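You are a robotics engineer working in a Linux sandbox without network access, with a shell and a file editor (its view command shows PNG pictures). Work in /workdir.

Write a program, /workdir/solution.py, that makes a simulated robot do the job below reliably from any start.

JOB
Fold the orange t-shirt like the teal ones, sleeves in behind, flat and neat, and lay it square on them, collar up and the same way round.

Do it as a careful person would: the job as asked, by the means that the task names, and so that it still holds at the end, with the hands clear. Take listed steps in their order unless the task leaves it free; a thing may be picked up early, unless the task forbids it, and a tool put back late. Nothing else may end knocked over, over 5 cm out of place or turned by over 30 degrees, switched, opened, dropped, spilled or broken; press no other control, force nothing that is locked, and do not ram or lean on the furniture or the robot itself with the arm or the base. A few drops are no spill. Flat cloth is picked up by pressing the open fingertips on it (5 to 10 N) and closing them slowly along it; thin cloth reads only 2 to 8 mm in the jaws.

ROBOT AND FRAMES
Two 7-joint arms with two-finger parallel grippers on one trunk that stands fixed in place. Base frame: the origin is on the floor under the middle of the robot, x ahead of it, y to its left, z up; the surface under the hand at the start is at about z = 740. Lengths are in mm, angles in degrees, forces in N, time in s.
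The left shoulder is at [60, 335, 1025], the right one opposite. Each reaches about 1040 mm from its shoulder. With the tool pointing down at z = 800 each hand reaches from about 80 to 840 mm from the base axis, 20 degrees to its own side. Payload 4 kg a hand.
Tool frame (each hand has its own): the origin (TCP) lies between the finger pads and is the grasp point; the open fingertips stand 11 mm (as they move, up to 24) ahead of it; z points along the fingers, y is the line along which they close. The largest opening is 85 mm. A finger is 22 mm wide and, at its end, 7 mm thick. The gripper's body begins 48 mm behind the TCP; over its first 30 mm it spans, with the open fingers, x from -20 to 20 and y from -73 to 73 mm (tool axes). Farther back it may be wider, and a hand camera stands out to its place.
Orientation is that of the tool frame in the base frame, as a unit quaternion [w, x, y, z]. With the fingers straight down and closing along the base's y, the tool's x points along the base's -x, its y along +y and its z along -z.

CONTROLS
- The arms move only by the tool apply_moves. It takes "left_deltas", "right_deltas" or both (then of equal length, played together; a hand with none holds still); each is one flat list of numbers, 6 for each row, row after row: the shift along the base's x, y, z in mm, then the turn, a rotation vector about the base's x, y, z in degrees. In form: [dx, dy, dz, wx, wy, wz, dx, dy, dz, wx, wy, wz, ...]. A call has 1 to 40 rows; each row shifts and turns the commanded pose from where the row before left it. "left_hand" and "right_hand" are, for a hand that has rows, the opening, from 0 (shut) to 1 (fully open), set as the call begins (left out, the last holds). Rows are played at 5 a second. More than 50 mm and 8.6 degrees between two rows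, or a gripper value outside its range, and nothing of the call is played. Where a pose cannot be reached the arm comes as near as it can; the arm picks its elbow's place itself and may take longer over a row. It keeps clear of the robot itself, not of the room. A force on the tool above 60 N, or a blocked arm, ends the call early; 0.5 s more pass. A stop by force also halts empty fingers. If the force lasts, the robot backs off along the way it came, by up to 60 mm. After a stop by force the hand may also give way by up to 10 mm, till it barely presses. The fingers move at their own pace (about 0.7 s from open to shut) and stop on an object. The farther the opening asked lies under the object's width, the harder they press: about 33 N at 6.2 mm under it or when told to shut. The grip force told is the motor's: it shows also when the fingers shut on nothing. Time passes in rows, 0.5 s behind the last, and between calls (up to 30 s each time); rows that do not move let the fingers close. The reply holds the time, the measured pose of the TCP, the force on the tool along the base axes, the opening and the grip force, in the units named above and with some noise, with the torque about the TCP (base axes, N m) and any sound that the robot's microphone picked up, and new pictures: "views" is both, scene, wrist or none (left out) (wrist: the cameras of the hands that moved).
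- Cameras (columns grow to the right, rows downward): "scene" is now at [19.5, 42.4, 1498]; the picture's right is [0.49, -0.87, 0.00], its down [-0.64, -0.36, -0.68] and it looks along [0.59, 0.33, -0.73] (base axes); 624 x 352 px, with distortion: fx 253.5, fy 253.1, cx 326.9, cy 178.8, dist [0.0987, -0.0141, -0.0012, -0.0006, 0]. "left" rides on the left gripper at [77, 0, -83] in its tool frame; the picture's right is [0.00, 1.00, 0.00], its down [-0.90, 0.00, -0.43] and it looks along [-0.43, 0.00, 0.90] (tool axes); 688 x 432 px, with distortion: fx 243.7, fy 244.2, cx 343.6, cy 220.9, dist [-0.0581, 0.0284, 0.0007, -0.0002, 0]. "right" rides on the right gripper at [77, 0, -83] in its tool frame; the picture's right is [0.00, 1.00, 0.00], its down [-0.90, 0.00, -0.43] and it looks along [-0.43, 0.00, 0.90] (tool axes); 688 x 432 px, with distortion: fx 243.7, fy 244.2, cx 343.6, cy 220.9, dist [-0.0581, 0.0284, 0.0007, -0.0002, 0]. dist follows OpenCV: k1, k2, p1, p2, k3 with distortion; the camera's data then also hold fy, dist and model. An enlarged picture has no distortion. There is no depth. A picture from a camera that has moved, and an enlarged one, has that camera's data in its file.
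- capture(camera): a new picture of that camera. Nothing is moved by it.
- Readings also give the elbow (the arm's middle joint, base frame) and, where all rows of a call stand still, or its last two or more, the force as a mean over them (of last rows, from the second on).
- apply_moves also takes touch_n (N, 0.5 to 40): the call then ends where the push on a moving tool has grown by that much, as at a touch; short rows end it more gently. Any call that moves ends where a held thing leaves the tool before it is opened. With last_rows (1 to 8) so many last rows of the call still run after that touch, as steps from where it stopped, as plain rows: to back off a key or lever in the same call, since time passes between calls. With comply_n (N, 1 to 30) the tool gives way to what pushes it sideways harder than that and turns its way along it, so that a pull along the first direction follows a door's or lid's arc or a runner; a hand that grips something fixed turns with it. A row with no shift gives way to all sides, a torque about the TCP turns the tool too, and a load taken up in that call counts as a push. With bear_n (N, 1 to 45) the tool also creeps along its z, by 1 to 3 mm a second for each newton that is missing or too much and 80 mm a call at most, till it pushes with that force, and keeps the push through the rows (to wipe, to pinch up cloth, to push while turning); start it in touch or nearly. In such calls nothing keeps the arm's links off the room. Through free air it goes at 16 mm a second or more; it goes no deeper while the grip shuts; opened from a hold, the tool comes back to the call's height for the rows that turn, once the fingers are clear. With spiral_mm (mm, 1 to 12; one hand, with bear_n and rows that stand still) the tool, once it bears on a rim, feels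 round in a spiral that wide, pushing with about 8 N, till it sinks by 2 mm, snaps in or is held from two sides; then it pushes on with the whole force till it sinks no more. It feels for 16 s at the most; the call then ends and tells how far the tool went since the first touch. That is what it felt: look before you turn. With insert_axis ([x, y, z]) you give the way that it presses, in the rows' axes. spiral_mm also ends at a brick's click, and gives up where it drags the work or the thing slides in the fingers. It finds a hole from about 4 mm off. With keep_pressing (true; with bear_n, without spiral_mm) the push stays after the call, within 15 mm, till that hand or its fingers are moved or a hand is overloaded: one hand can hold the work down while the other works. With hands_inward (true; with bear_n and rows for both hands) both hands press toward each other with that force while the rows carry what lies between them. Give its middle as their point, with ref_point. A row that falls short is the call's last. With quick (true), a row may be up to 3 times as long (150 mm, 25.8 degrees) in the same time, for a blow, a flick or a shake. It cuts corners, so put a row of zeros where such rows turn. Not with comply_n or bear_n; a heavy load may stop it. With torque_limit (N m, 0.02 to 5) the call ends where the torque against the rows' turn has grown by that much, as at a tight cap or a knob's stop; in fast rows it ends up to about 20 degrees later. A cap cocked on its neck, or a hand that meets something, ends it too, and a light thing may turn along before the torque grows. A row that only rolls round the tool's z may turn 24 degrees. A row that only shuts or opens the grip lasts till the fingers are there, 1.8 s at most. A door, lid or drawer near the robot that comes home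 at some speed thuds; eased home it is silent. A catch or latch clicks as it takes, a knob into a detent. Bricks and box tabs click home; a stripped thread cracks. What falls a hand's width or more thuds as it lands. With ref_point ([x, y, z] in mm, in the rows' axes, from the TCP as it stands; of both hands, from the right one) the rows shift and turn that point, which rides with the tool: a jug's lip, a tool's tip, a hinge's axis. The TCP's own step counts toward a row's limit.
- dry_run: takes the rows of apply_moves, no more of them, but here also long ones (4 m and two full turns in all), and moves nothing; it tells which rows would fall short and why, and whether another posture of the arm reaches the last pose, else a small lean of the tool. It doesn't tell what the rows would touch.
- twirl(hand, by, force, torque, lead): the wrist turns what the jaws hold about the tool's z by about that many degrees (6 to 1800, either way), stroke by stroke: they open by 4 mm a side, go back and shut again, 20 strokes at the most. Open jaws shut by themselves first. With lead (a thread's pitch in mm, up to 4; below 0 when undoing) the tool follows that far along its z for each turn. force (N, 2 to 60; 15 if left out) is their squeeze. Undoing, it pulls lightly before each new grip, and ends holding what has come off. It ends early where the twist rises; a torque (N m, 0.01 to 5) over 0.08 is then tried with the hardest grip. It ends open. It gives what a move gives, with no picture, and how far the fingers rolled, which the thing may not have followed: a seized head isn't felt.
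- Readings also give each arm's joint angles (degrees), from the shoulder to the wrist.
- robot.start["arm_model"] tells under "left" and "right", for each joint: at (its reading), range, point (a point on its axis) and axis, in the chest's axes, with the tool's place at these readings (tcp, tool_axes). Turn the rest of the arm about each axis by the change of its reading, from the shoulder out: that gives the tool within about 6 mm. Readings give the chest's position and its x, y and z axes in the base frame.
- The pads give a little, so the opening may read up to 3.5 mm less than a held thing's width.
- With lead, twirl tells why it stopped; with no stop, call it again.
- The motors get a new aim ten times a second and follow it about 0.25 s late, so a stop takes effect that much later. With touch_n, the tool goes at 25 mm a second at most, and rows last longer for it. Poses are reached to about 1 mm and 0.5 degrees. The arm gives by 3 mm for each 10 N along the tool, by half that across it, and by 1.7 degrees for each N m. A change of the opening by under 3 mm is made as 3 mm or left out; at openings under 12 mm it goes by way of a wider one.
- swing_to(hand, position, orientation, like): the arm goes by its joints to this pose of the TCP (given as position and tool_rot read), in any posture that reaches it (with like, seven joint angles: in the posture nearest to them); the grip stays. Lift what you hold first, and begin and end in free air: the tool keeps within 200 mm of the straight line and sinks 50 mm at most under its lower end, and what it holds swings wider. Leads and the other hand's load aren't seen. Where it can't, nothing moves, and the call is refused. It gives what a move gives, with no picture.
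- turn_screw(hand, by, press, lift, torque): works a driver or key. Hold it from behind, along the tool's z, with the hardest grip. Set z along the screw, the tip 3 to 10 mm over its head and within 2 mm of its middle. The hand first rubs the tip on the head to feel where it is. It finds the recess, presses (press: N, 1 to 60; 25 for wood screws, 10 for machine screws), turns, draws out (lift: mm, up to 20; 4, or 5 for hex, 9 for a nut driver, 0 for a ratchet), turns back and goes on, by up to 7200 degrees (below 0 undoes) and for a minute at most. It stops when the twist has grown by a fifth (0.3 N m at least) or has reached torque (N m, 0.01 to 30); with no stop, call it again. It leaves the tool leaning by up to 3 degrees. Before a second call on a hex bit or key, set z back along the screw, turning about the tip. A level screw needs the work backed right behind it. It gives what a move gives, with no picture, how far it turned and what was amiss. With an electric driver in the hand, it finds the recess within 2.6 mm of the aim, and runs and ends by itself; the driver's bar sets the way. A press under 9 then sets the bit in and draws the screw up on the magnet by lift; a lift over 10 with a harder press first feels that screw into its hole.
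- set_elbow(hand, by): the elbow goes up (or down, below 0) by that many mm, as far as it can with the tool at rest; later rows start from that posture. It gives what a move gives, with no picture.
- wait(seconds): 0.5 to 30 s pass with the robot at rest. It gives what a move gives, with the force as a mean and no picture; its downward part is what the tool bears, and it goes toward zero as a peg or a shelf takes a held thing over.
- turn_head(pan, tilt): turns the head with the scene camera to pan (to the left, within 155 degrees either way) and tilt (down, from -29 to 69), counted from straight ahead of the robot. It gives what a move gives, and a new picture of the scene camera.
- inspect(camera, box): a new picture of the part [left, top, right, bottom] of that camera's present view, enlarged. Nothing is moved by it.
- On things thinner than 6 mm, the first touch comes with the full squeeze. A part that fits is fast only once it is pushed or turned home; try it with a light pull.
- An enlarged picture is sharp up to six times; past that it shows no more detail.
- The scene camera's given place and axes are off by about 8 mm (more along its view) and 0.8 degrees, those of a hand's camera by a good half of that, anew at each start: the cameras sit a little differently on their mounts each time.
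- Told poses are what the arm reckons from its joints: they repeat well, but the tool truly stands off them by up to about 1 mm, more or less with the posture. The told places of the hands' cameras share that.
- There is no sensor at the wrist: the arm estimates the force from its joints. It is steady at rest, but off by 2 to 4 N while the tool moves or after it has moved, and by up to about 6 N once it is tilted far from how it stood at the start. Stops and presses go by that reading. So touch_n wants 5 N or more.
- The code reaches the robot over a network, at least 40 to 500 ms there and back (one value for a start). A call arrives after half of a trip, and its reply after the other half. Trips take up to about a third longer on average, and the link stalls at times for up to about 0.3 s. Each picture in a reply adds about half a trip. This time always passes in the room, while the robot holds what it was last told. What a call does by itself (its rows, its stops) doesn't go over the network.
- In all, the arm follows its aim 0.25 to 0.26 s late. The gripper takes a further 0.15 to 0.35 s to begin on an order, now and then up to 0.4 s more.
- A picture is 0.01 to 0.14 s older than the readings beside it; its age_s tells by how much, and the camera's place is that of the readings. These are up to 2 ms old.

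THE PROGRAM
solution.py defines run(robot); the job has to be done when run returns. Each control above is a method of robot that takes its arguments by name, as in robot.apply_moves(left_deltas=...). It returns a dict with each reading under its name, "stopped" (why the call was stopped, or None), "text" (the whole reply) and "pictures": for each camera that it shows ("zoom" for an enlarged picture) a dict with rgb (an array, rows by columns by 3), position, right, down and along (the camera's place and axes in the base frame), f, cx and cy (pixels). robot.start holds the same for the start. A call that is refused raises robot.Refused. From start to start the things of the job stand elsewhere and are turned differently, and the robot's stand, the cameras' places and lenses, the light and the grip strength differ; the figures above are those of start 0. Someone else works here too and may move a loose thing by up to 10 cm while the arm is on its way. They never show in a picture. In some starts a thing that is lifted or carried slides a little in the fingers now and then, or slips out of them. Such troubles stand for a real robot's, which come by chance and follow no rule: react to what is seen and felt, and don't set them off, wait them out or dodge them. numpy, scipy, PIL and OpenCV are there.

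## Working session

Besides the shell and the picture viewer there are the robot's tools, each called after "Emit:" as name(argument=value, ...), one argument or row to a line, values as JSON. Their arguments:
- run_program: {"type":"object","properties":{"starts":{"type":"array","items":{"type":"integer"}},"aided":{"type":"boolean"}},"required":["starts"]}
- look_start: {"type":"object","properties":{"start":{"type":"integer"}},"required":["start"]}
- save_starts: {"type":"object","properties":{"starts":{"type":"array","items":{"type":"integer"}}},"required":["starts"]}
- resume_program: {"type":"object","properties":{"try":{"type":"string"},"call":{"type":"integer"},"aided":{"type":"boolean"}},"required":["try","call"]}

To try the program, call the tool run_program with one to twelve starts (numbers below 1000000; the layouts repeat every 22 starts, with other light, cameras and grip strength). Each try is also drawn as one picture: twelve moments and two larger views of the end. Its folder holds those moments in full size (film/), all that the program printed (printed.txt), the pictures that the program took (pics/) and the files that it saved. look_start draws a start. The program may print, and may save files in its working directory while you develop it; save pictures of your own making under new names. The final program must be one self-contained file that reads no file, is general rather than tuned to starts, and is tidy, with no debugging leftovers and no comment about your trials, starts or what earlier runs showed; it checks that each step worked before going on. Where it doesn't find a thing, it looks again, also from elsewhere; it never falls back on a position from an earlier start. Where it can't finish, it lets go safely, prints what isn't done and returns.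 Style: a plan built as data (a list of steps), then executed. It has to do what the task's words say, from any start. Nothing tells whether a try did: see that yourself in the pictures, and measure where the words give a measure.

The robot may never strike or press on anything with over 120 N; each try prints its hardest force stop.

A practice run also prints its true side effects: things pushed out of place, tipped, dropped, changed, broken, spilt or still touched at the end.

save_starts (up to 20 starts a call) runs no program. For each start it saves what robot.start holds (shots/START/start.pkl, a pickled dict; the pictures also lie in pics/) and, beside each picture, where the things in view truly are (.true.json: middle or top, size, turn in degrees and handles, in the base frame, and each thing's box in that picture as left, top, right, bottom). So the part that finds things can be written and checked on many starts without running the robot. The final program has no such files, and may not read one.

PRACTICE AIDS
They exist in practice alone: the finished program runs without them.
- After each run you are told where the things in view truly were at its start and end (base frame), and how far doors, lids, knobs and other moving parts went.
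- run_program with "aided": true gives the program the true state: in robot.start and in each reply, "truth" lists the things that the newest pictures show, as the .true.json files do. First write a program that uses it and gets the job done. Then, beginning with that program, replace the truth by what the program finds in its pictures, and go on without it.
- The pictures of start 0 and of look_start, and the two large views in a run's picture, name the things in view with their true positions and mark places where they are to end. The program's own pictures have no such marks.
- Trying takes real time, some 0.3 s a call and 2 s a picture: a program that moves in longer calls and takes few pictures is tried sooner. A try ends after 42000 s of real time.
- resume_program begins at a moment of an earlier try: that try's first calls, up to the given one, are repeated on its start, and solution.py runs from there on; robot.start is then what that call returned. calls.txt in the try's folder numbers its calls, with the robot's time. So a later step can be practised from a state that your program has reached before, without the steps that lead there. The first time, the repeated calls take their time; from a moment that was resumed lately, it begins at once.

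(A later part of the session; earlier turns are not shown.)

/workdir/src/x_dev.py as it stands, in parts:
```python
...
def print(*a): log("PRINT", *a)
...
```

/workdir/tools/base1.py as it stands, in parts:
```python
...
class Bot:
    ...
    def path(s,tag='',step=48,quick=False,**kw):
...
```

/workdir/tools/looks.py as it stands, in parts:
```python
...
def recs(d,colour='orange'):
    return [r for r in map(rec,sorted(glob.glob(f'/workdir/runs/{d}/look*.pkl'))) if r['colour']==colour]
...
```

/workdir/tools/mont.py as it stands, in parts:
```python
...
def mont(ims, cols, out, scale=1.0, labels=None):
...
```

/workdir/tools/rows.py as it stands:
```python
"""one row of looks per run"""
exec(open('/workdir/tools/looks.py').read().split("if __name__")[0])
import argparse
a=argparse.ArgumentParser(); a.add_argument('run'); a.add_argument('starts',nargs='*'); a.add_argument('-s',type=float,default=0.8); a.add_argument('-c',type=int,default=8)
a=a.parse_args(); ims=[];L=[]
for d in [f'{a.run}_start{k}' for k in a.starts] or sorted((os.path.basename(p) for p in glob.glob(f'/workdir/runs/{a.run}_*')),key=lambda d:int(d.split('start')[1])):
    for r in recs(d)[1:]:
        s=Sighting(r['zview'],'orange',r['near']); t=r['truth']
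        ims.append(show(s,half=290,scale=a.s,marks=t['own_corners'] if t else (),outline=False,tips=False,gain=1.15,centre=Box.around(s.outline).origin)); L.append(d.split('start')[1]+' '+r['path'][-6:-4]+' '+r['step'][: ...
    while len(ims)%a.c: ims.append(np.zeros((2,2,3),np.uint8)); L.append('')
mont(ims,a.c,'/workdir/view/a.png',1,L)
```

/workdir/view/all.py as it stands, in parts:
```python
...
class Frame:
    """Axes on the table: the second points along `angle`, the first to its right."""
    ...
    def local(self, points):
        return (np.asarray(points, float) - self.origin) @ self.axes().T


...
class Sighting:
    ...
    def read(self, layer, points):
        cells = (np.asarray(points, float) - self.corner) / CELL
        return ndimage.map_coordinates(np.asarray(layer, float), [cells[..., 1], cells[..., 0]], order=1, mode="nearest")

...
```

View /workdir/view/a.png

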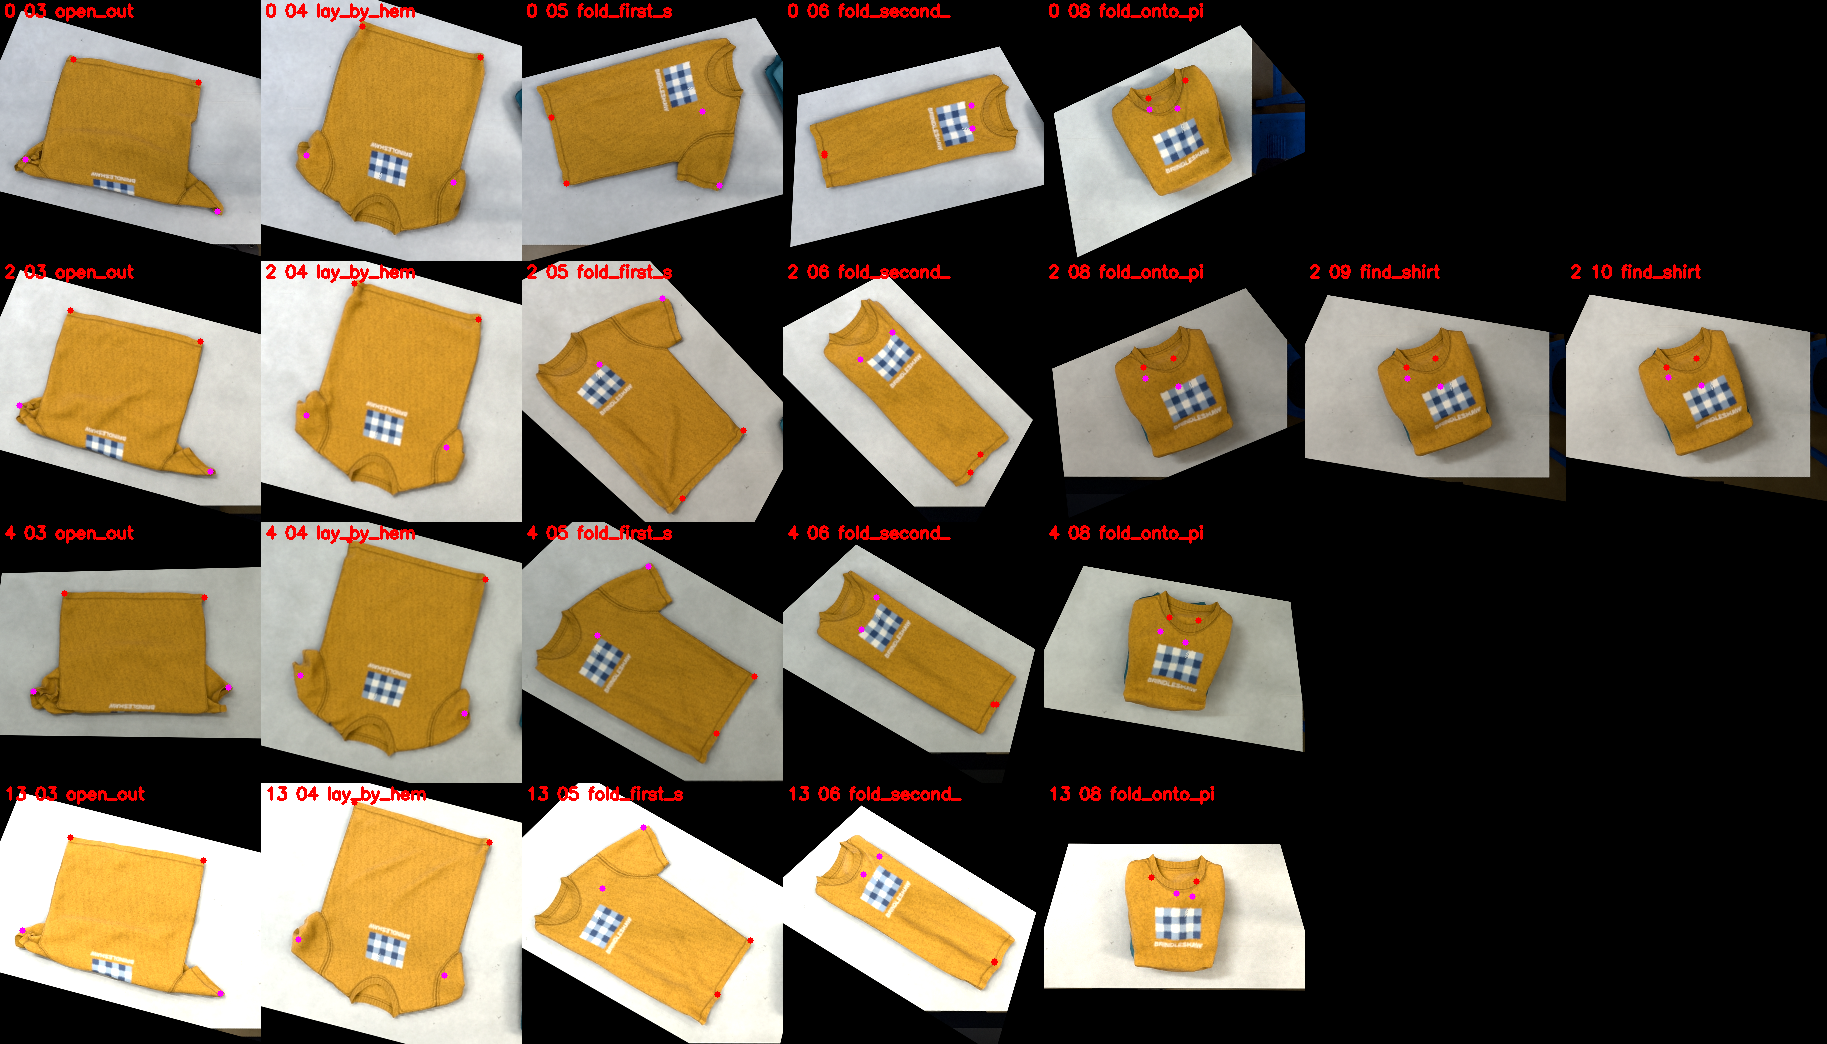

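```bash
cd /workdir && cat tools/mock.py tools/mockall.sh && for k in 0 2 9; do awk '/== fold_onto_pile/{f=1} f' runs/017_start$k/log.txt | grep -v LOOK | sed -n '6,22p' | cut -c1-230; echo; done
```

```text
import sys,os,types,pickle,numpy as np,cv2
from scipy.spatial.transform import Rotation as R
S=types.ModuleType('S'); sys.modules['S']=S
exec(compile(open('/workdir/solution.py').read(),'/workdir/solution.py','exec'),S.__dict__)
os.makedirs('/tmp/mock',exist_ok=True); os.chdir('/tmp/mock'); os.system('rm -f log.txt *.pkl')
import json
PILES=[(637,-76,24),(373,-551,7),(393,-397,22),(614,-637,23),(443,-260,-10),(563,-445,27),(539,-402,-5),(573,-489,3),(568,-392,30),(610,-425,-28),(457,-376,9),(569,-14,204),(504,-421,7),(368,-247,-1),(399,-553,10),(521,-217,6),(500,-735,8),(398,-464,7),(546,-364,-18),(551,-333,16),(608,85,178),(495,-429,12)]
class Mock:
    class Refused(Exception): pass
    def __init__(s,k,table):
        s.d=pickle.load(open(f'/workdir/shots/{k}/start.pkl','rb')); s.pics=s.d['pictures']
        import glob
        T=[]
        for f in glob.glob(f'/workdir/shots/{k}/pics/*.true.json'):
            t=json.load(open(f)); T+=t if isinstance(t,list) else t['things']
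        teal=dict(centre=PILES[k%22][:2],yaw=PILES[k%22][2]-90); o=[t for t in T if 'orange' in t['name']][0]
        s.table=S.Box(np.array(table,float),0,np.array([1200.,700])); s.pile=S.Box(np.array(teal['centre'][:2],float),teal['yaw']+90,np.array([189.,229]))
        c=np.array(o['own_corners']); s.set('survey',S.Frame(np.array(o['centre'][:2],float),float(S.heading(c[2]-c[3]))-26)); s.yaw={h:S.Arms(types.SimpleNamespace(start=s.d)).pose(h)[3] for h in S.HANDS}
        s.start=s.reply(['scene','left','right'])
    def set(s,step,F,side=1):
        poly={'survey':[(40,-115),(110,-20),(60,70),(-70,95),(-100,-50)],'trail':[(0,-230),(140,70),(40,250),(-70,200)],'open':np.minimum(S.SHIRT,[999,335])*[1,-1]+[0,165],'hem':S.SHIRT-[0,215],'first':(np.maximum(S.SHIRT,[-85,0])-[65,210])*[side,1],'second':np.clip(S.SHIRT,[-85,0],[85,999])-[0,215],
              'side':[(-95,-215),(152,-215),(152,50),(230,130),(60,215),(-95,200)],'half':[(-95,-110),(95,-110),(95,110),(-95,110)],'carry':[(-95,-110),(95,-110),(95,110),(-95,110)]}[step]
        s.poly=F.world(poly); s.print=F.world(np.array([(-45,-30),(45,-30),(45,30),(-45,30)])*(0.5 if step=='survey' else 0.05 if step=='open' else 1)+{'survey':(-40,-35),'hem':(0,83),'first':(-65*side,88),'second':(0,83)}.get(step,(0,-25))); s.own=s.poly[[0,-1,3,-4]] if len(poly)>8 else s.poly[[1,2,3,0]]
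    def render(s,cam):
        p=dict(s.pics[cam])
        if cam!='scene':
            w,x,y,z=s.d[cam+'_tool_rot']; r=R.from_quat([x,y,z,w])
            p.update(position=np.array(s.d[cam+'_position'])+r.apply([77,0,-83]),right=r.apply([0,1,0]),down=r.apply([-.903,0,-.43]),along=r.apply([-.43,0,.903]))
        v=S.View(cam,p,np.zeros(6)); im=np.full(p['rgb'].shape,70,np.uint8)
        for poly,z,c in((s.table.corners(),740,(220,220,220)),(s.pile.corners(),770,(50,120,130)),(s.pile.world([(-45,-60),(45,-60),(45,10),(-45,10)]),782,(60,80,150)),(s.poly,744,(200,140,30)),(s.print,744,(60,80,150))):
            cv2.fillPoly(im,[np.int32(v.project(S.along_outline(poly,10),z))],c)
        p['rgb']=im; return p
    def reply(s,cams,stopped=None):
        return dict(s.d,pictures={c:s.render(c) for c in cams},stopped=stopped,truth=[dict(name='orange',own_corners=s.own.round().tolist())])
    def turn_head(s,pan,tilt):
        r=R.from_euler('yz',[tilt,pan],degrees=True); s.pics['scene'].update(right=r.apply([0,-1,0]),down=r.apply([0,0,-1]),along=r.apply([1,0,0])); return s.reply(['scene'])
    def capture(s,camera): return s.reply([camera])
    def inspect(s,camera,box): r=s.reply([camera]); r['pictures']={'zoom':r['pictures'][camera]}; return r
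    def swing_to(s,**k): return s.reply([])
    def set_elbow(s,hand,by): return s.reply([])
    def wait(s,seconds): return s.reply([])
    def apply_moves(s,views=None,quick=False,**kw):
        s.d=dict(s.d); hs=[h for h in S.HANDS if h+'_deltas' in kw]; json.dumps(kw)
        for h in hs:
            rows=np.array(kw[h+'_deltas']).reshape(-1,6); k=3 if quick else 1
            assert 1<=len(rows)<=40 and S.length(rows[:,:3]).max()<=50*k and S.length(rows[:,3:]).max()<=8.6*k,rows
            w,x,y,z=s.d[h+'_tool_rot']; r=R.from_quat([x,y,z,w])
            for row in rows:
                r=R.from_rotvec(row[3:],degrees=True)*r; a=r.apply([0,0,1]); lean=np.degrees(np.arccos(np.clip(-a[2],-1,1)))*S.unit(S.heading(a))
                s.yaw[h]+=S.wrap(S.heading((S.leaning(lean).inv()*r).apply([1,0,0]))-s.yaw[h])
            q=r.as_quat(); s.d[h+'_tool_rot']=[q[3],*q[:3]]; p=s.d[h+'_position']=np.array(s.d[h+'_position'])+rows[:,:3].sum(0)
            e,wr,easy=S.posture(h,p+24*a,lean); s.d[h+'_elbow']=e; j7=S.SIDE[h]*(S.heading(wr-e)-s.yaw[h]); s.d[h+'_joint angles']=[0]*6+[j7]
            if S.length(wr-S.SHOULDER[h])>731 or abs(j7)>165: print('   uneasy',S.STEP,h,p,lean,j7)
            if h+'_hand' in kw: assert 0<=kw[h+'_hand']<=1; s.d[h+'_gripper_width']=round(max(85*kw[h+'_hand'],3))
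        s.d['t']=round(s.d['t']+len(rows)/5+.8,1)
        return s.reply({None:[],'none':[],'scene':['scene'],'wrist':hs,'both':['scene']+hs}[views])
S.P.update(ghost=2,cap=300); S.VARIANTS.clear()
TABLES={0:(650,350),1:(550,-250),2:(550,-50),3:(650,-350),16:(650,-350),6:(600,-100),7:(600,-100),9:(700,-100),18:(700,-100),11:(550,-400),13:(550,50),15:(550,50),20:(550,-300),4:(550,50),5:(600,-100),8:(600,-100),10:(550,-50),12:(600,-100),14:(550,-250),17:(550,-100),19:(600,0),21:(600,-100)}
if __name__=='__main__':
    for k in map(int,sys.argv[1:]):
        os.makedirs(f'/tmp/mock/{k}',exist_ok=True); os.chdir(f'/tmp/mock/{k}'); os.system('rm -f *'); print('start',k,end=' '); S.run(Mock(k,TABLES[k]))
#!/bin/sh
cd /workdir; export OMP_NUM_THREADS=1 OPENBLAS_NUM_THREADS=1
python3 tools/mock.py 0 1 2 3 4 5 6 7 8 9 10 > /tmp/m1.txt 2>&1 &
python3 tools/mock.py 11 12 13 14 15 16 17 18 19 20 21 > /tmp/m2.txt 2>&1; wait
cat /tmp/m1.txt /tmp/m2.txt | cut -c1-260
#92 [2930s t=211.9] swing_to r:[486,280,125,14,27,19] F[-3,1,-2] w85.1 j3=1 e-2 
#93 [2936s t=214.0] mv3 l:[680,328,70,3,-4,0] F[-1,0,1] w85.1 j3=-32 e-81 r:[575,302,75,14,27,13] F[-1,0,-3] w85.1 j3=-2 e-9 
drift orange [-4.  4.] 0.0
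#94 [2956s t=215.6] mv3 l:[679,328,6,3,-4,0] F[-1,0,2] w50.2 j3=-30 e-82 r:[575,302,11,14,27,7] F[0,2,-2] w50.5 j3=1 e-4 
#95 [2989s t=216.7] mv2 bear_n l:[680,329,3,3,-4,0] F[-1,0,4] w50.5 j3=-30 e-82 r:[579,304,6,14,27,7] F[-3,0,4] w50.5 j3=1 e-5 
#96 [3240s t=222.3] mv1 bear_n l:[681,330,5,3,-4,0] F[-1,0,8] w6.9 j3=-30 e-81 r:[582,306,9,14,28,7] F[-2,0,8] w5.9 j3=1 e-4 
#97 [3318s t=225.1] mv10 l:[677,328,275,3,0,-6] F[-2,0,0] w5.9 j3=-35 e-58 r:[573,300,276,14,36,17] F[0,3,-2] w5.3 j3=2 e-2 
#98 [3458s t=230.4] mv21 l:[742,35,286,105,16,-12] F[-1,0,0] w5.0 j3=-18 e-30 r:[789,-63,289,115,16,28] F[-2,2,-1] w5.0 j3=-39 e-53 
drift teal [0. 0.] 0.0
#99 [3593s t=234.5] mv16 l:[535,-63,58,105,19,5] F[0,1,1] w5.0 j3=4 e8 r:[582,-160,61,115,6,34] F[-1,2,-1] w5.0 j3=-49 e-170 
#100 [3642s t=236.0] mv1 l:[535,-63,58,105,19,5] F[0,0,0] w29.7 j3=4 e7 r:[582,-160,61,115,6,34] F[-1,2,-1] w29.7 j3=-49 e-171 
#101 [3665s t=237.8] mv2 l:[526,-65,134,105,19,5] F[-1,2,-1] w30.0 j3=10 e22 r:[578,-177,133,115,6,34] F[-1,1,0] w29.7 j3=-54 e-167 
#102 [3675s t=242.5] mv13 l:[379,349,300,2,0,0] F[0,-1,0] w85.1 j3=-17 e-5 r:[593,-96,346,25,0,0] F[-2,0,-2] w85.1 j3=-13 e-23 
#103 [3678s t=243.5] mv2 l:[381,350,300,3,0,0] F[-1,-1,0] w85.1 j3=-17 e-5 r:[592,-96,345,25,0,0] F[-2,1,-1] w85.1 j3=-13 e-24 
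#106 [3687s t=246.8] mv5 l:[476,380,437,0,15,0] F[-2,0,1] w85.1 j3=-14 e-7 r:[477,-378,438,0,15,0] F[-2,0,0] w85.1 j3=-4 e-3 
#107 [3689s t=247.8] mv2 l:[476,380,437,0,15,0] F[-2,0,1] w85.1 j3=-14 e-7 r:[476,-381,436,0,15,0] F[0,0,0] w85.1 j3=-4 e-3 
PRINT Done: the shirt lies folded on the pile.

#87 [2415s t=208.0] mv3 l:[420,95,71,-46,3,-3] F[-1,-2,0] w85.1 j3=1 e0 r:[495,19,73,-45,-17,17] F[1,-1,-1] w85.1 j3=-11 e-37 
drift orange [-4.  0.] 0.0
#88 [2427s t=209.7] mv3 l:[419,95,6,-46,3,-3] F[-2,-1,0] w50.3 j3=1 e-3 r:[495,18,11,-46,-17,17] F[-1,1,2] w50.3 j3=-11 e-39 
#89 [2452s t=210.9] mv2 bear_n l:[421,95,2,-45,3,-3] F[-2,0,4] w50.3 j3=1 e-1 r:[495,20,5,-46,-17,17] F[0,1,2] w50.3 j3=-11 e-40 
#90 [2527s t=213.6] mv1 bear_n l:[422,94,5,-45,3,-3] F[0,0,9] w6.3 j3=1 e-2 r:[495,21,8,-45,-17,17] F[0,0,8] w5.9 j3=-11 e-39 
#91 [2606s t=216.5] mv10 l:[418,97,277,-46,3,-3] F[-1,-2,0] w6.3 j3=1 e-2 r:[494,17,279,-45,-17,17] F[2,1,-3] w5.5 j3=-10 e-24 
#92 [2705s t=220.3] mv13 l:[502,-294,287,-67,16,-16] F[0,-1,-1] w6.3 j3=-1 e-6 r:[544,-393,289,-67,-9,22] F[0,3,0] w5.5 j3=-2 e-7 
drift teal [4. 0.] 0.0
#93 [2868s t=224.6] mv16 l:[292,-381,60,-67,8,-10] F[0,-1,0] w6.3 j3=0 e-6 r:[333,-481,60,-67,15,30] F[-2,0,1] w5.5 j3=-6 e-25 
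#94 [2945s t=226.4] mv1 l:[292,-380,59,-67,8,-10] F[0,-1,1] w30.3 j3=0 e-5 r:[333,-481,61,-67,15,30] F[-2,0,1] w30.3 j3=-6 e-25 
#95 [2978s t=227.5] mv2 l:[288,-375,137,-67,8,-10] F[-1,0,0] w30.3 j3=-0 e-6 r:[324,-496,134,-67,15,30] F[-2,-1,0] w30.3 j3=-4 e-14 
#96 [2992s t=232.0] mv12 l:[379,350,300,3,0,0] F[0,-1,1] w85.1 j3=29 e4 r:[347,-418,345,23,0,0] F[0,1,0] w85.1 j3=-47 e7 
#97 [2997s t=233.9] mv2 l:[380,350,300,3,0,0] F[-1,1,1] w85.1 j3=29 e6 r:[347,-415,345,23,0,0] F[-1,1,0] w85.1 j3=-48 e9 
free [] False
PRINT Step: bring the shirt clear of the pile and within reach of both hands
== shake_out
pinch cost 0.1

#86 [2701s t=204.8] mv3 l:[526,63,72,-32,10,-6] F[-1,0,0] w85.2 j3=-18 e-56 r:[618,7,73,-32,-14,9] F[2,0,-1] w84.7 j3=29 e42 
drift orange [-4. -4.] 0.0
#87 [2715s t=206.6] mv3 l:[526,63,8,-32,10,-6] F[1,0,1] w50.4 j3=-14 e-50 r:[617,6,8,-32,-14,8] F[1,0,-1] w49.9 j3=28 e47 
#88 [2746s t=207.8] mv2 bear_n l:[527,62,3,-32,10,-6] F[0,1,5] w50.4 j3=-13 e-49 r:[618,7,4,-32,-13,8] F[1,-1,5] w50.4 j3=28 e46 
#89 [2946s t=213.7] mv1 bear_n l:[528,60,6,-32,11,-7] F[-1,-1,8] w7.2 j3=-14 e-51 r:[619,9,7,-31,-13,9] F[1,0,8] w7.2 j3=27 e46 
#90 [3049s t=216.5] mv10 l:[525,65,278,-31,16,-12] F[-1,0,-1] w6.5 j3=-26 e-46 r:[616,4,276,-32,-4,16] F[0,1,-2] w6.7 j3=28 e39 
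#91 [3273s t=222.6] mv23 l:[762,-445,292,-117,48,-64] F[0,-2,-2] w6.0 j3=-39 e-44 r:[713,-540,285,-117,12,8] F[1,0,0] w6.5 j3=41 e49 
drift teal [0. 0.] 0.0
#92 [3400s t=227.4] mv17 l:[560,-340,58,-118,12,-20] F[1,0,1] w4.8 j3=-31 e-51 r:[509,-435,58,-118,16,8] F[0,0,1] w6.5 j3=34 e95 
#93 [3470s t=229.4] mv1 l:[561,-340,57,-118,12,-20] F[0,0,0] w30.0 j3=-31 e-51 r:[509,-435,57,-118,16,8] F[0,0,0] w30.5 j3=34 e95 
#94 [3508s t=231.0] mv3 l:[552,-329,132,-118,16,-20] F[1,-1,-1] w30.0 j3=-26 e-52 r:[501,-439,133,-118,16,8] F[1,0,0] w30.5 j3=42 e92 
#95 [3519s t=235.5] mv12 l:[382,348,300,3,0,0] F[-1,-1,0] w85.2 j3=20 e5 r:[567,-404,346,-28,0,0] F[1,-1,0] w85.2 j3=-9 e-19 
#96 [3524s t=237.5] mv2 l:[379,351,300,3,0,0] F[0,-2,1] w85.2 j3=19 e4 r:[567,-404,345,-27,0,0] F[1,1,0] w85.2 j3=-10 e-19 
#99 [3532s t=240.9] mv4 l:[475,380,437,0,15,0] F[0,-1,-1] w85.2 j3=22 e6 r:[477,-380,436,0,15,0] F[0,0,0] w85.2 j3=-16 e-9 
#100 [3536s t=242.1] mv2 l:[476,379,437,0,15,0] F[0,0,0] w85.2 j3=22 e7 r:[477,-380,437,0,15,0] F[1,0,-1] w85.2 j3=-16 e-8 
PRINT Done: the shirt lies folded on the pile.
```

```bash
cd /workdir && cat > /tmp/t1.py <<'E'
exec(open('/workdir/tools/looks.py').read().split("if __name__")[0])
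for d in sorted(glob.glob('/workdir/runs/017_*')):
    for r in recs(os.path.basename(d)):
        if r['step']=='fold_onto_pile':
            T=Frame(np.array(r['pile'][0]),r['pile'][1]); t=r['truth']
            c=np.array(t['own_corners'])
            print(d[-7:],np.c_[T.local(c[:,:2]),c[:,2]-740].round().astype(int).tolist(),{k:v for k,v in t.items() if k not in('own_corners','name','box')})
print(r['teal'])
E
python3 /tmp/t1.py | cut -c1-420
```

```text
_start0 [[-20, 87, 47], [71, 88, 46], [-27, 65, 57], [29, 39, 47]] {'centre': [633.0, -80.0, 796.0], 'corners': [[516.0, -48.0, 806.0], [578.0, -183.0, 788.0], [761.0, -118.0, 809.0], [678.0, 49.0, 788.0]], 'top_z': 820.0, 'lies_open': 0.28, 'neck': [732.0, -40.0, 783.0]}
_start1 [[-44, 86, 46], [34, 80, 47], [-20, 68, 59], [25, 35, 54]] {'centre': [370.0, -549.0, 796.0], 'corners': [[270.0, -484.0, 785.0], [293.0, -642.0, 807.0], [472.0, -629.0, 799.0], [452.0, -439.0, 793.0]], 'top_z': 819.0, 'lies_open': 0.27, 'neck': [475.0, -535.0, 783.0]}
start13 [[-51, 81, 46], [51, 71, 50], [42, 39, 55], [7, 44, 54]] {'centre': [362.0, -246.0, 798.0], 'corners': [[268.0, -170.0, 788.0], [265.0, -316.0, 796.0], [468.0, -338.0, 792.0], [470.0, -160.0, 803.0]], 'top_z': 824.0, 'lies_open': 0.27, 'neck': [476.0, -250.0, 783.0]}
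start16 [[-107, 84, 19], [-39, 62, 52], [-68, 29, 63], [-36, 37, 71]] {'centre': [484.0, -711.0, 797.0], 'corners': [[373.0, -681.0, 801.0], [406.0, -822.0, 792.0], [597.0, -774.0, 791.0], [541.0, -593.0, 791.0]], 'top_z': 824.0, 'lies_open': 0.26, 'neck': [578.0, -672.0, 789.0]}
_start2 [[-41, 75, 59], [27, 68, 45], [-47, 51, 62], [13, 6, 54]] {'centre': [381.0, -400.0, 799.0], 'corners': [[274.0, -358.0, 805.0], [328.0, -503.0, 789.0], [519.0, -449.0, 784.0], [439.0, -281.0, 802.0]], 'top_z': 823.0, 'lies_open': 0.26, 'neck': [489.0, -365.0, 783.0]}
_start3 [[-40, 49, 47], [72, 68, 58], [-27, 38, 58], [20, 17, 47]] {'centre': [591.0, -631.0, 799.0], 'corners': [[477.0, -609.0, 806.0], [556.0, -739.0, 810.0], [726.0, -651.0, 813.0], [624.0, -514.0, 791.0]], 'top_z': 830.0, 'lies_open': 0.24, 'neck': [685.0, -601.0, 783.0]}
_start4 [[-19, 67, 44], [46, 72, 45], [-32, 33, 55], [26, 19, 49]] {'centre': [429.0, -258.0, 797.0], 'corners': [[336.0, -319.0, 802.0], [510.0, -379.0, 787.0], [542.0, -185.0, 791.0], [347.0, -165.0, 792.0]], 'top_z': 821.0, 'lies_open': 0.27, 'neck': [539.0, -294.0, 783.0]}
_start5 [[-60, 80, 46], [39, 79, 50], [-13, 51, 48], [17, 39, 46]] {'centre': [557.0, -447.0, 796.0], 'corners': [[443.0, -420.0, 795.0], [520.0, -557.0, 817.0], [684.0, -495.0, 787.0], [608.0, -312.0, 806.0]], 'top_z': 824.0, 'lies_open': 0.27, 'neck': [654.0, -399.0, 785.0]}
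_start6 [[-40, 76, 48], [37, 84, 45], [-39, 54, 56], [13, 34, 51]] {'centre': [536.0, -395.0, 796.0], 'corners': [[441.0, -470.0, 815.0], [629.0, -504.0, 785.0], [636.0, -303.0, 794.0], [450.0, -313.0, 803.0]], 'top_z': 820.0, 'lies_open': 0.27, 'neck': [648.0, -407.0, 783.0]}
_start9 [[-48, 91, 46], [33, 92, 48], [-44, 66, 60], [17, 47, 50]] {'centre': [609.0, -422.0, 796.0], 'corners': [[485.0, -449.0, 797.0], [655.0, -554.0, 798.0], [737.0, -374.0, 801.0], [565.0, -313.0, 788.0]], 'top_z': 822.0, 'lies_open': 0.27, 'neck': [701.0, -473.0, 783.0]}
[{'name': 'folded teal t-shirt', 'centre': [610.0, -425.0, 771.0], 'size': [189.0, 229.0, 21.0], 'yaw': -118.0, 'tilt': 0, 'foot_top_z': [761.0, 782.0]}, {'name': 'folded teal t-shirt', 'centre': [618.0, -421.0, 750.0], 'size': [189.0, 229.0, 21.0], 'yaw': -121.0, 'tilt': 0, 'foot_top_z': [738.0, 762.0]}]
```

```bash
cd /workdir && grep -E "^(==|site|pinch cost|PRINT  |CHECK|PILE)|bear_n" runs/017_start11/log.txt | cut -c1-200; python3 tools/rows.py 017 11 20 -s 0.9 -c 7
```

```text
== find_pile
PILE Box(origin=array([ 550.2, -400.7]), angle=-0.02259446430397392, size=array([1199.9,  699.5])) Box(origin=array([570.2, -15.8]), angle=-155.891939163208, size=array([180.9, 219.7])) 42.0
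== find_shirt
== open_out
site [ 275. -390.] 0.0 90.0 7.7
pinch cost 6.5
#26 [169s t=42.6] mv2 bear_n l:[581,-420,9,-42,30,-27] F[0,0,5] w30.4 j3=14 e19 r:[765,-367,2,-23,4,-2] F[-1,2,10] w29.6 j3=-4 e-13 
#27 [366s t=48.1] mv1 bear_n l:[585,-423,9,-42,30,-27] F[1,0,10] w2.9 j3=14 e17 r:[766,-368,3,-23,4,-1] F[0,0,7] w3.6 j3=-4 e-13 
== lay_by_hem
site [ 707. -360.] -180.0 90.0 23.7
pinch cost 0.4
#42 [960s t=86.1] mv2 bear_n l:[506,-227,2,10,4,0] F[0,0,6] w34.1 j3=16 e24 r:[552,-484,1,10,0,0] F[-2,-1,7] w34.3 j3=-0 e-6 
#43 [1093s t=91.7] mv1 bear_n l:[506,-229,3,10,4,0] F[1,-3,7] w5.7 j3=16 e23 r:[553,-481,2,10,0,0] F[1,3,8] w4.7 j3=-0 e-6 
CHECK 486.0 15 780 [  4.9 293.9]
== fold_first_side
site [ 590. -450.] 165.0 75.0 1081.6
site [ 428. -536.] 60.0 150.0 1123.5
site [ 394. -388.] -15.0 75.0 29.2
site [ 595. -249.] -120.0 150.0 118.5
pinch cost 8.6
#58 [1535s t=131.3] mv2 bear_n l:[704,-289,9,-18,38,-12] F[2,0,11] w37.7 j3=2 e-2 r:[327,-282,2,0,-8,0] F[-1,-1,14] w35.1 j3=-10 e-37 
#59 [1651s t=136.9] mv1 bear_n l:[703,-290,10,-18,38,-12] F[1,0,11] w3.1 j3=2 e-1 r:[329,-282,4,0,-8,0] F[1,1,6] w3.6 j3=-11 e-38 
CHECK 328.0 27 974 [ -3.3 299.1]
== open_out
site [ 635. -390.] -180.0 90.0 5.1
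pinch cost 4.2
#72 [2031s t=164.1] mv2 bear_n l:[650,-243,7,-14,27,-7] F[0,-1,5] w30.4 j3=-7 e-21 r:[672,-552,2,-10,0,0] F[-1,2,6] w30.4 j3=14 e31 
#73 [2176s t=169.7] mv1 bear_n l:[653,-245,7,-14,28,-7] F[-2,1,7] w3.9 j3=-7 e-18 r:[673,-551,2,-10,0,0] F[0,0,7] w3.9 j3=13 e30 
== lay_by_hem
site [ 707. -360.] -180.0 90.0 24.5
pinch cost 1.1
#89 [2662s t=206.6] mv2 bear_n l:[380,-185,2,67,0,0] F[2,0,6] w34.1 j3=3 e5 r:[634,-221,1,80,0,0] F[-2,-2,9] w34.3 j3=2 e2 
#90 [2797s t=212.2] mv1 bear_n l:[383,-187,3,67,0,0] F[4,0,7] w4.7 j3=4 e5 r:[632,-219,2,80,0,0] F[-3,1,6] w5.7 j3=2 e3 
CHECK 486.0 27 911 [  6.  291.9]
== fold_first_side
site [ 590. -451.] 165.0 75.0 1082.1
site [ 427. -535.] 60.0 150.0 1121.0
site [ 393. -392.] -15.0 75.0 30.5
site [ 591. -246.] -120.0 150.0 124.7
pinch cost 9.4
#105 [3310s t=247.5] mv2 bear_n l:[711,-288,9,-19,42,-14] F[0,-1,9] w37.7 j3=-1 e-8 r:[325,-273,2,-1,-8,0] F[0,0,10] w38.0 j3=-1 e-8 
#106 [3453s t=253.1] mv1 bear_n l:[712,-289,10,-19,42,-14] F[1,0,10] w3.6 j3=-1 e-8 r:[326,-272,3,-1,-7,0] F[0,-1,9] w3.6 j3=-1 e-9 
CHECK 328.0 13 1013 [  2.3 300.9]
== fold_second_side
pinch cost 1.2
#121 [3804s t=284.0] mv2 bear_n l:[566,-233,5,-104,-5,-19] F[0,0,8] w38.0 j3=-1 e-6 r:[483,-617,1,-104,0,0] F[0,1,10] w38.0 j3=2 e4 
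#122 [3904s t=289.6] mv1 bear_n l:[567,-235,6,-103,-4,-19] F[-1,1,8] w3.6 j3=-1 e-6 r:[483,-617,2,-104,0,0] F[-2,0,7] w3.6 j3=3 e4 
CHECK 170.0 12 1042 [ -5.1 304.6]
== fold_onto_pile
```

View /workdir/view/a.png

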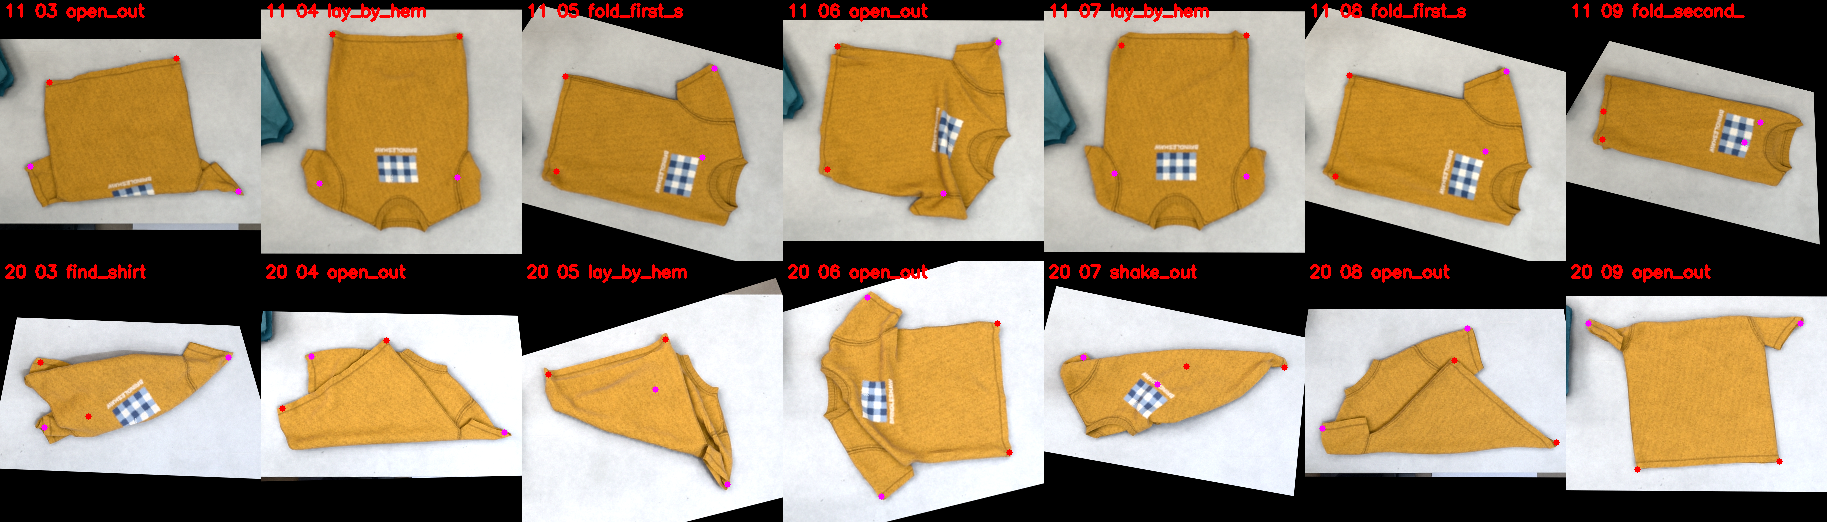

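```bash
cd /workdir && sed -n '/== fold_first_side/,/== open_out/p' runs/017_start11/log.txt | grep '^#' | cut -c1-200 | head -16; ls runs/017_start11/pics | grep png | sed -n '45,80p' | tr '\n' ' '; echo; for k in 0 1 2 3 4 5 6 9 13 16; do echo -n "$k "; sed -n '/== fold_first_side/,/== fold_sec/p' runs/017_start$k/log.txt | grep 'mv1 bear' | cut -d' ' -f6,8,11,13; done; cat tools/mont.py
```

```text
#55 [1502s t=127.2] mv10 l:[704,-289,126,-17,40,-16] F[0,-2,3] w85.3 j3=0 e-4 r:[327,-282,125,0,-8,0] F[0,0,0] w84.8 j3=-17 e-30 
#56 [1505s t=128.2] mv2 l:[706,-294,91,-18,41,-13] F[1,-2,4] w85.3 j3=2 e-1 r:[328,-283,71,0,-8,0] F[1,-1,0] w84.8 j3=-15 e-38 
#57 [1520s t=130.2] mv3 l:[704,-288,9,-17,38,-12] F[0,-1,12] w38.0 j3=2 e-0 r:[327,-283,5,0,-8,0] F[0,0,0] w34.8 j3=-10 e-36 
#58 [1535s t=131.3] mv2 bear_n l:[704,-289,9,-18,38,-12] F[2,0,11] w37.7 j3=2 e-2 r:[327,-282,2,0,-8,0] F[-1,-1,14] w35.1 j3=-10 e-37 
#59 [1651s t=136.9] mv1 bear_n l:[703,-290,10,-18,38,-12] F[1,0,11] w3.1 j3=2 e-1 r:[329,-282,4,0,-8,0] F[1,1,6] w3.6 j3=-11 e-38 
#60 [1711s t=140.2] mv11 l:[640,-237,340,33,23,-28] F[-1,-3,1] w3.1 j3=-9 e-20 r:[396,-533,342,52,0,0] F[1,0,1] w3.6 j3=-16 e-20 
#61 [1765s t=143.1] mv9 l:[810,-302,355,59,48,-44] F[1,-4,2] w3.1 j3=-4 e-9 r:[711,-671,350,76,20,-12] F[1,3,0] w3.6 j3=-16 e-26 
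#62 [1892s t=146.4] mv13 l:[445,-204,10,59,0,0] F[4,-2,4] w2.9 j3=-1 e-8 r:[345,-572,8,77,0,0] F[1,-1,0] w3.6 j3=-14 e-47 
#63 [1960s t=148.5] mv1 l:[444,-203,10,59,0,0] F[1,-1,0] w26.0 j3=-1 e-8 r:[345,-572,7,77,0,0] F[1,0,2] w25.5 j3=-13 e-48 
#64 [1978s t=149.6] mv2 l:[444,-203,85,59,0,0] F[1,-1,1] w26.0 j3=-1 e-7 r:[345,-573,85,77,0,0] F[0,0,0] w25.5 j3=-20 e-52 
#65 [1985s t=153.9] mv14 l:[378,350,300,3,0,0] F[2,-2,-1] w85.3 j3=-17 e-4 r:[500,-415,430,-15,0,0] F[2,0,1] w85.3 j3=16 e20 
#66 [1986s t=154.9] mv2 l:[381,350,300,2,0,0] F[1,-2,0] w85.3 j3=-18 e-6 r:[501,-416,430,-15,0,0] F[0,1,-1] w85.3 j3=16 e21 
#102 [3273s t=243.7] mv10 l:[710,-289,125,-19,41,-14] F[1,-1,2] w85.3 j3=-5 e-15 r:[325,-273,125,-1,-8,0] F[0,0,0] w85.3 j3=-1 e-4 
#103 [3278s t=244.7] mv2 l:[711,-290,88,-19,42,-15] F[1,-1,5] w85.3 j3=-3 e-10 r:[325,-273,72,-1,-8,0] F[2,0,-1] w85.3 j3=-1 e-5 
#104 [3292s t=246.6] mv3 l:[711,-288,9,-19,42,-14] F[0,0,8] w37.7 j3=-2 e-8 r:[324,-273,5,0,-8,0] F[0,2,0] w38.0 j3=-1 e-9 
#105 [3310s t=247.5] mv2 bear_n l:[711,-288,9,-19,42,-14] F[0,-1,9] w37.7 j3=-1 e-8 r:[325,-273,2,-1,-8,0] F[0,0,10] w38.0 j3=-1 e-8 
054_right.png 054_scene.png 055_left.png 055_right.png 055_scene.png 056_left.png 056_right.png 056_scene.png 057_left.png 057_right.png 057_scene.png 063_right.png 064_zoom.png 067_left.png 067_right.png 072_left.png 072_right.png 072_scene.png 073_left.png 073_right.png 073_scene.png 074_left.png 074_right.png 074_scene.png 080_right.png 081_zoom.png 083_left.png 083_right.png 088_left.png 088_right.png 088_scene.png 089_left.png 089_right.png 089_scene.png 090_left.png 090_right.png 
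0 l:[777,185,6,-15,19,-5] w2.6 r:[405,278,4,-21,-7,3] w4.0
l:[779,183,6,-15,20,-6] w4.0 
1 l:[324,-3,3,-15,0,0] w5.1 r:[704,-88,2,-14,1,0] w3.2
2 l:[330,94,3,-16,0,0] w4.1 r:[701,2,3,158,4,-1] w3.7
3 l:[680,-7,2,44,0,0] w3.1 r:[413,-277,3,44,0,0] w3.1
4 l:[325,92,2,-15,0,0] w4.5 r:[703,1,2,159,4,-1] w3.6
5 l:[413,66,2,-30,0,0] w3.6 r:[754,-120,2,150,3,-2] w4.0
6 l:[376,27,2,-14,0,0] w4.0 r:[753,-59,3,-15,8,-2] w3.3
9 l:[468,185,3,-45,0,0] w4.1 r:[747,-82,5,135,9,-9] w5.3
13 l:[324,99,2,-16,0,0] w4.0 r:[701,1,3,158,4,-2] w3.5
16 l:[461,33,2,-15,0,0] w4.1 r:[823,-70,6,-15,20,-5] w3.5
import sys, cv2, numpy as np
def mont(ims, cols, out, scale=1.0, labels=None):
    ims=[cv2.imread(i) if isinstance(i,str) else i for i in ims]
    ims=[cv2.resize(i,None,fx=scale,fy=scale,interpolation=cv2.INTER_AREA if scale<1 else cv2.INTER_CUBIC) if scale!=1 else i.copy() for i in ims]
    h=max(i.shape[0] for i in ims); w=max(i.shape[1] for i in ims)
    rows=(len(ims)+cols-1)//cols
    M=np.zeros((rows*h,cols*w,3),np.uint8)
    for k,i in enumerate(ims):
        if i.ndim==2: i=cv2.cvtColor(i,cv2.COLOR_GRAY2BGR)
        if labels: cv2.putText(i,str(labels[k]),(4,16),0,0.55,(0,0,255),2)
        M[k//cols*h:k//cols*h+i.shape[0],k%cols*w:k%cols*w+i.shape[1]]=i
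    cv2.imwrite(out,M)
if __name__=='__main__':
    import os
    mont(sys.argv[4:],int(sys.argv[2]),sys.argv[1],float(sys.argv[3]),[os.path.basename(p)[:-4] for p in sys.argv[4:]])
```

```bash
cd /workdir/runs/017_start11/pics && python3 /workdir/tools/mont.py /workdir/view/a.png 4 0.62 054_left.png 055_left.png 056_left.png 057_left.png 054_scene.png 055_scene.png 056_scene.png 057_scene.png 2>&1 | tail -1; ls | grep -E '^05[0-9].*png' | tr '\n' ' '
```

```text
053_left.png 053_right.png 053_scene.png 054_left.png 054_right.png 054_scene.png 055_left.png 055_right.png 055_scene.png 056_left.png 056_right.png 056_scene.png 057_left.png 057_right.png 057_scene.png 
```

View /workdir/view/a.png

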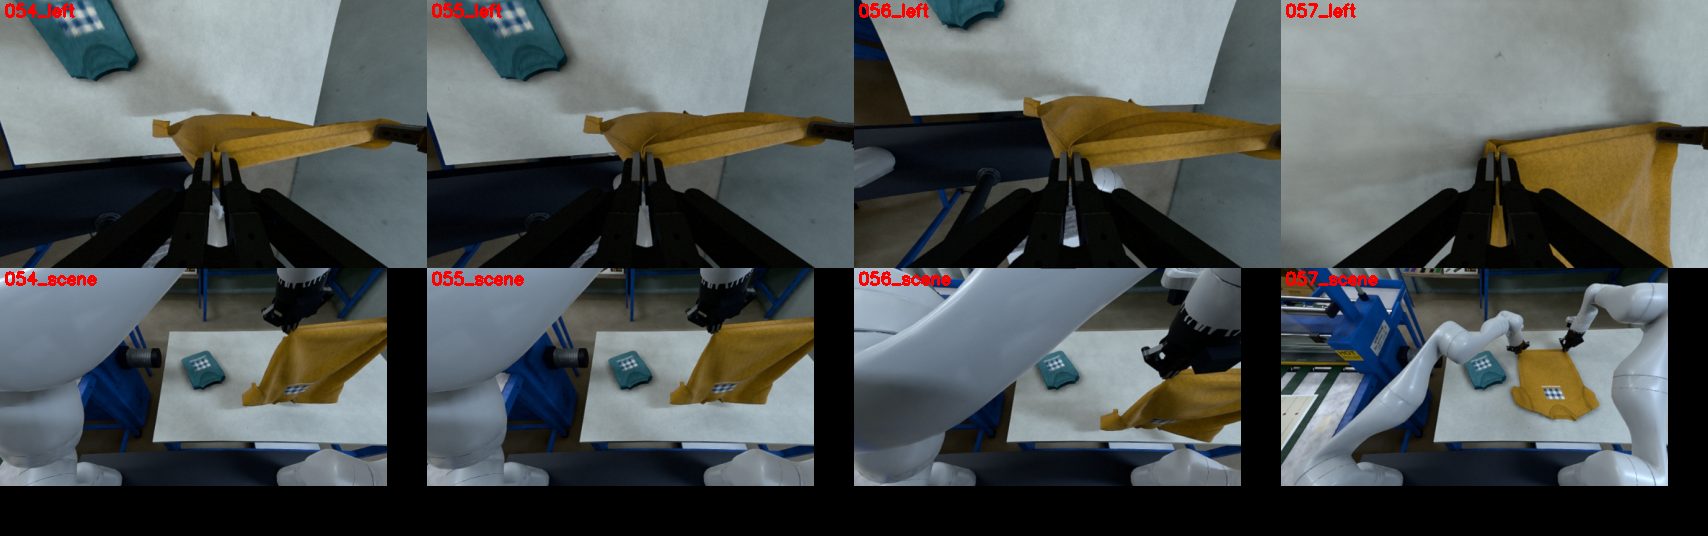

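```bash
cd /workdir/runs/017_start11/pics && python3 - <<'E'
import sys,cv2,glob
sys.path.insert(0,'/workdir/tools')
from mont import mont
z=sorted(glob.glob('*_left.png')); print(z)
f=['072_left.png','073_left.png','074_left.png','072_right.png','073_right.png','074_right.png']
ims=[cv2.imread(p)[100:400,120:570] for p in f]
ims+=[cv2.resize(cv2.imread(p)[50:250,280:580],None,fx=1.5,fy=1.5) for p in ('072_scene.png','073_scene.png','074_scene.png')]
mont(ims,3,'/workdir/view/a.png',1,f+['s72','s73','s74'])
E
```

```text
['000_left.png', '001_left.png', '002_left.png', '009_left.png', '021_left.png', '028_left.png', '033_left.png', '034_left.png', '035_left.png', '036_left.png', '047_left.png', '053_left.png', '054_left.png', '055_left.png', '056_left.png', '057_left.png', '067_left.png', '072_left.png', '073_left.png', '074_left.png', '083_left.png', '088_left.png', '089_left.png', '090_left.png', '091_left.png', '092_left.png', '102_left.png', '107_left.png', '108_left.png', '109_left.png', '110_left.png', '111_left.png', '120_left.png', '124_left.png', '125_left.png', '126_left.png', '137_left.png', '141_left.png', '142_left.png']
```

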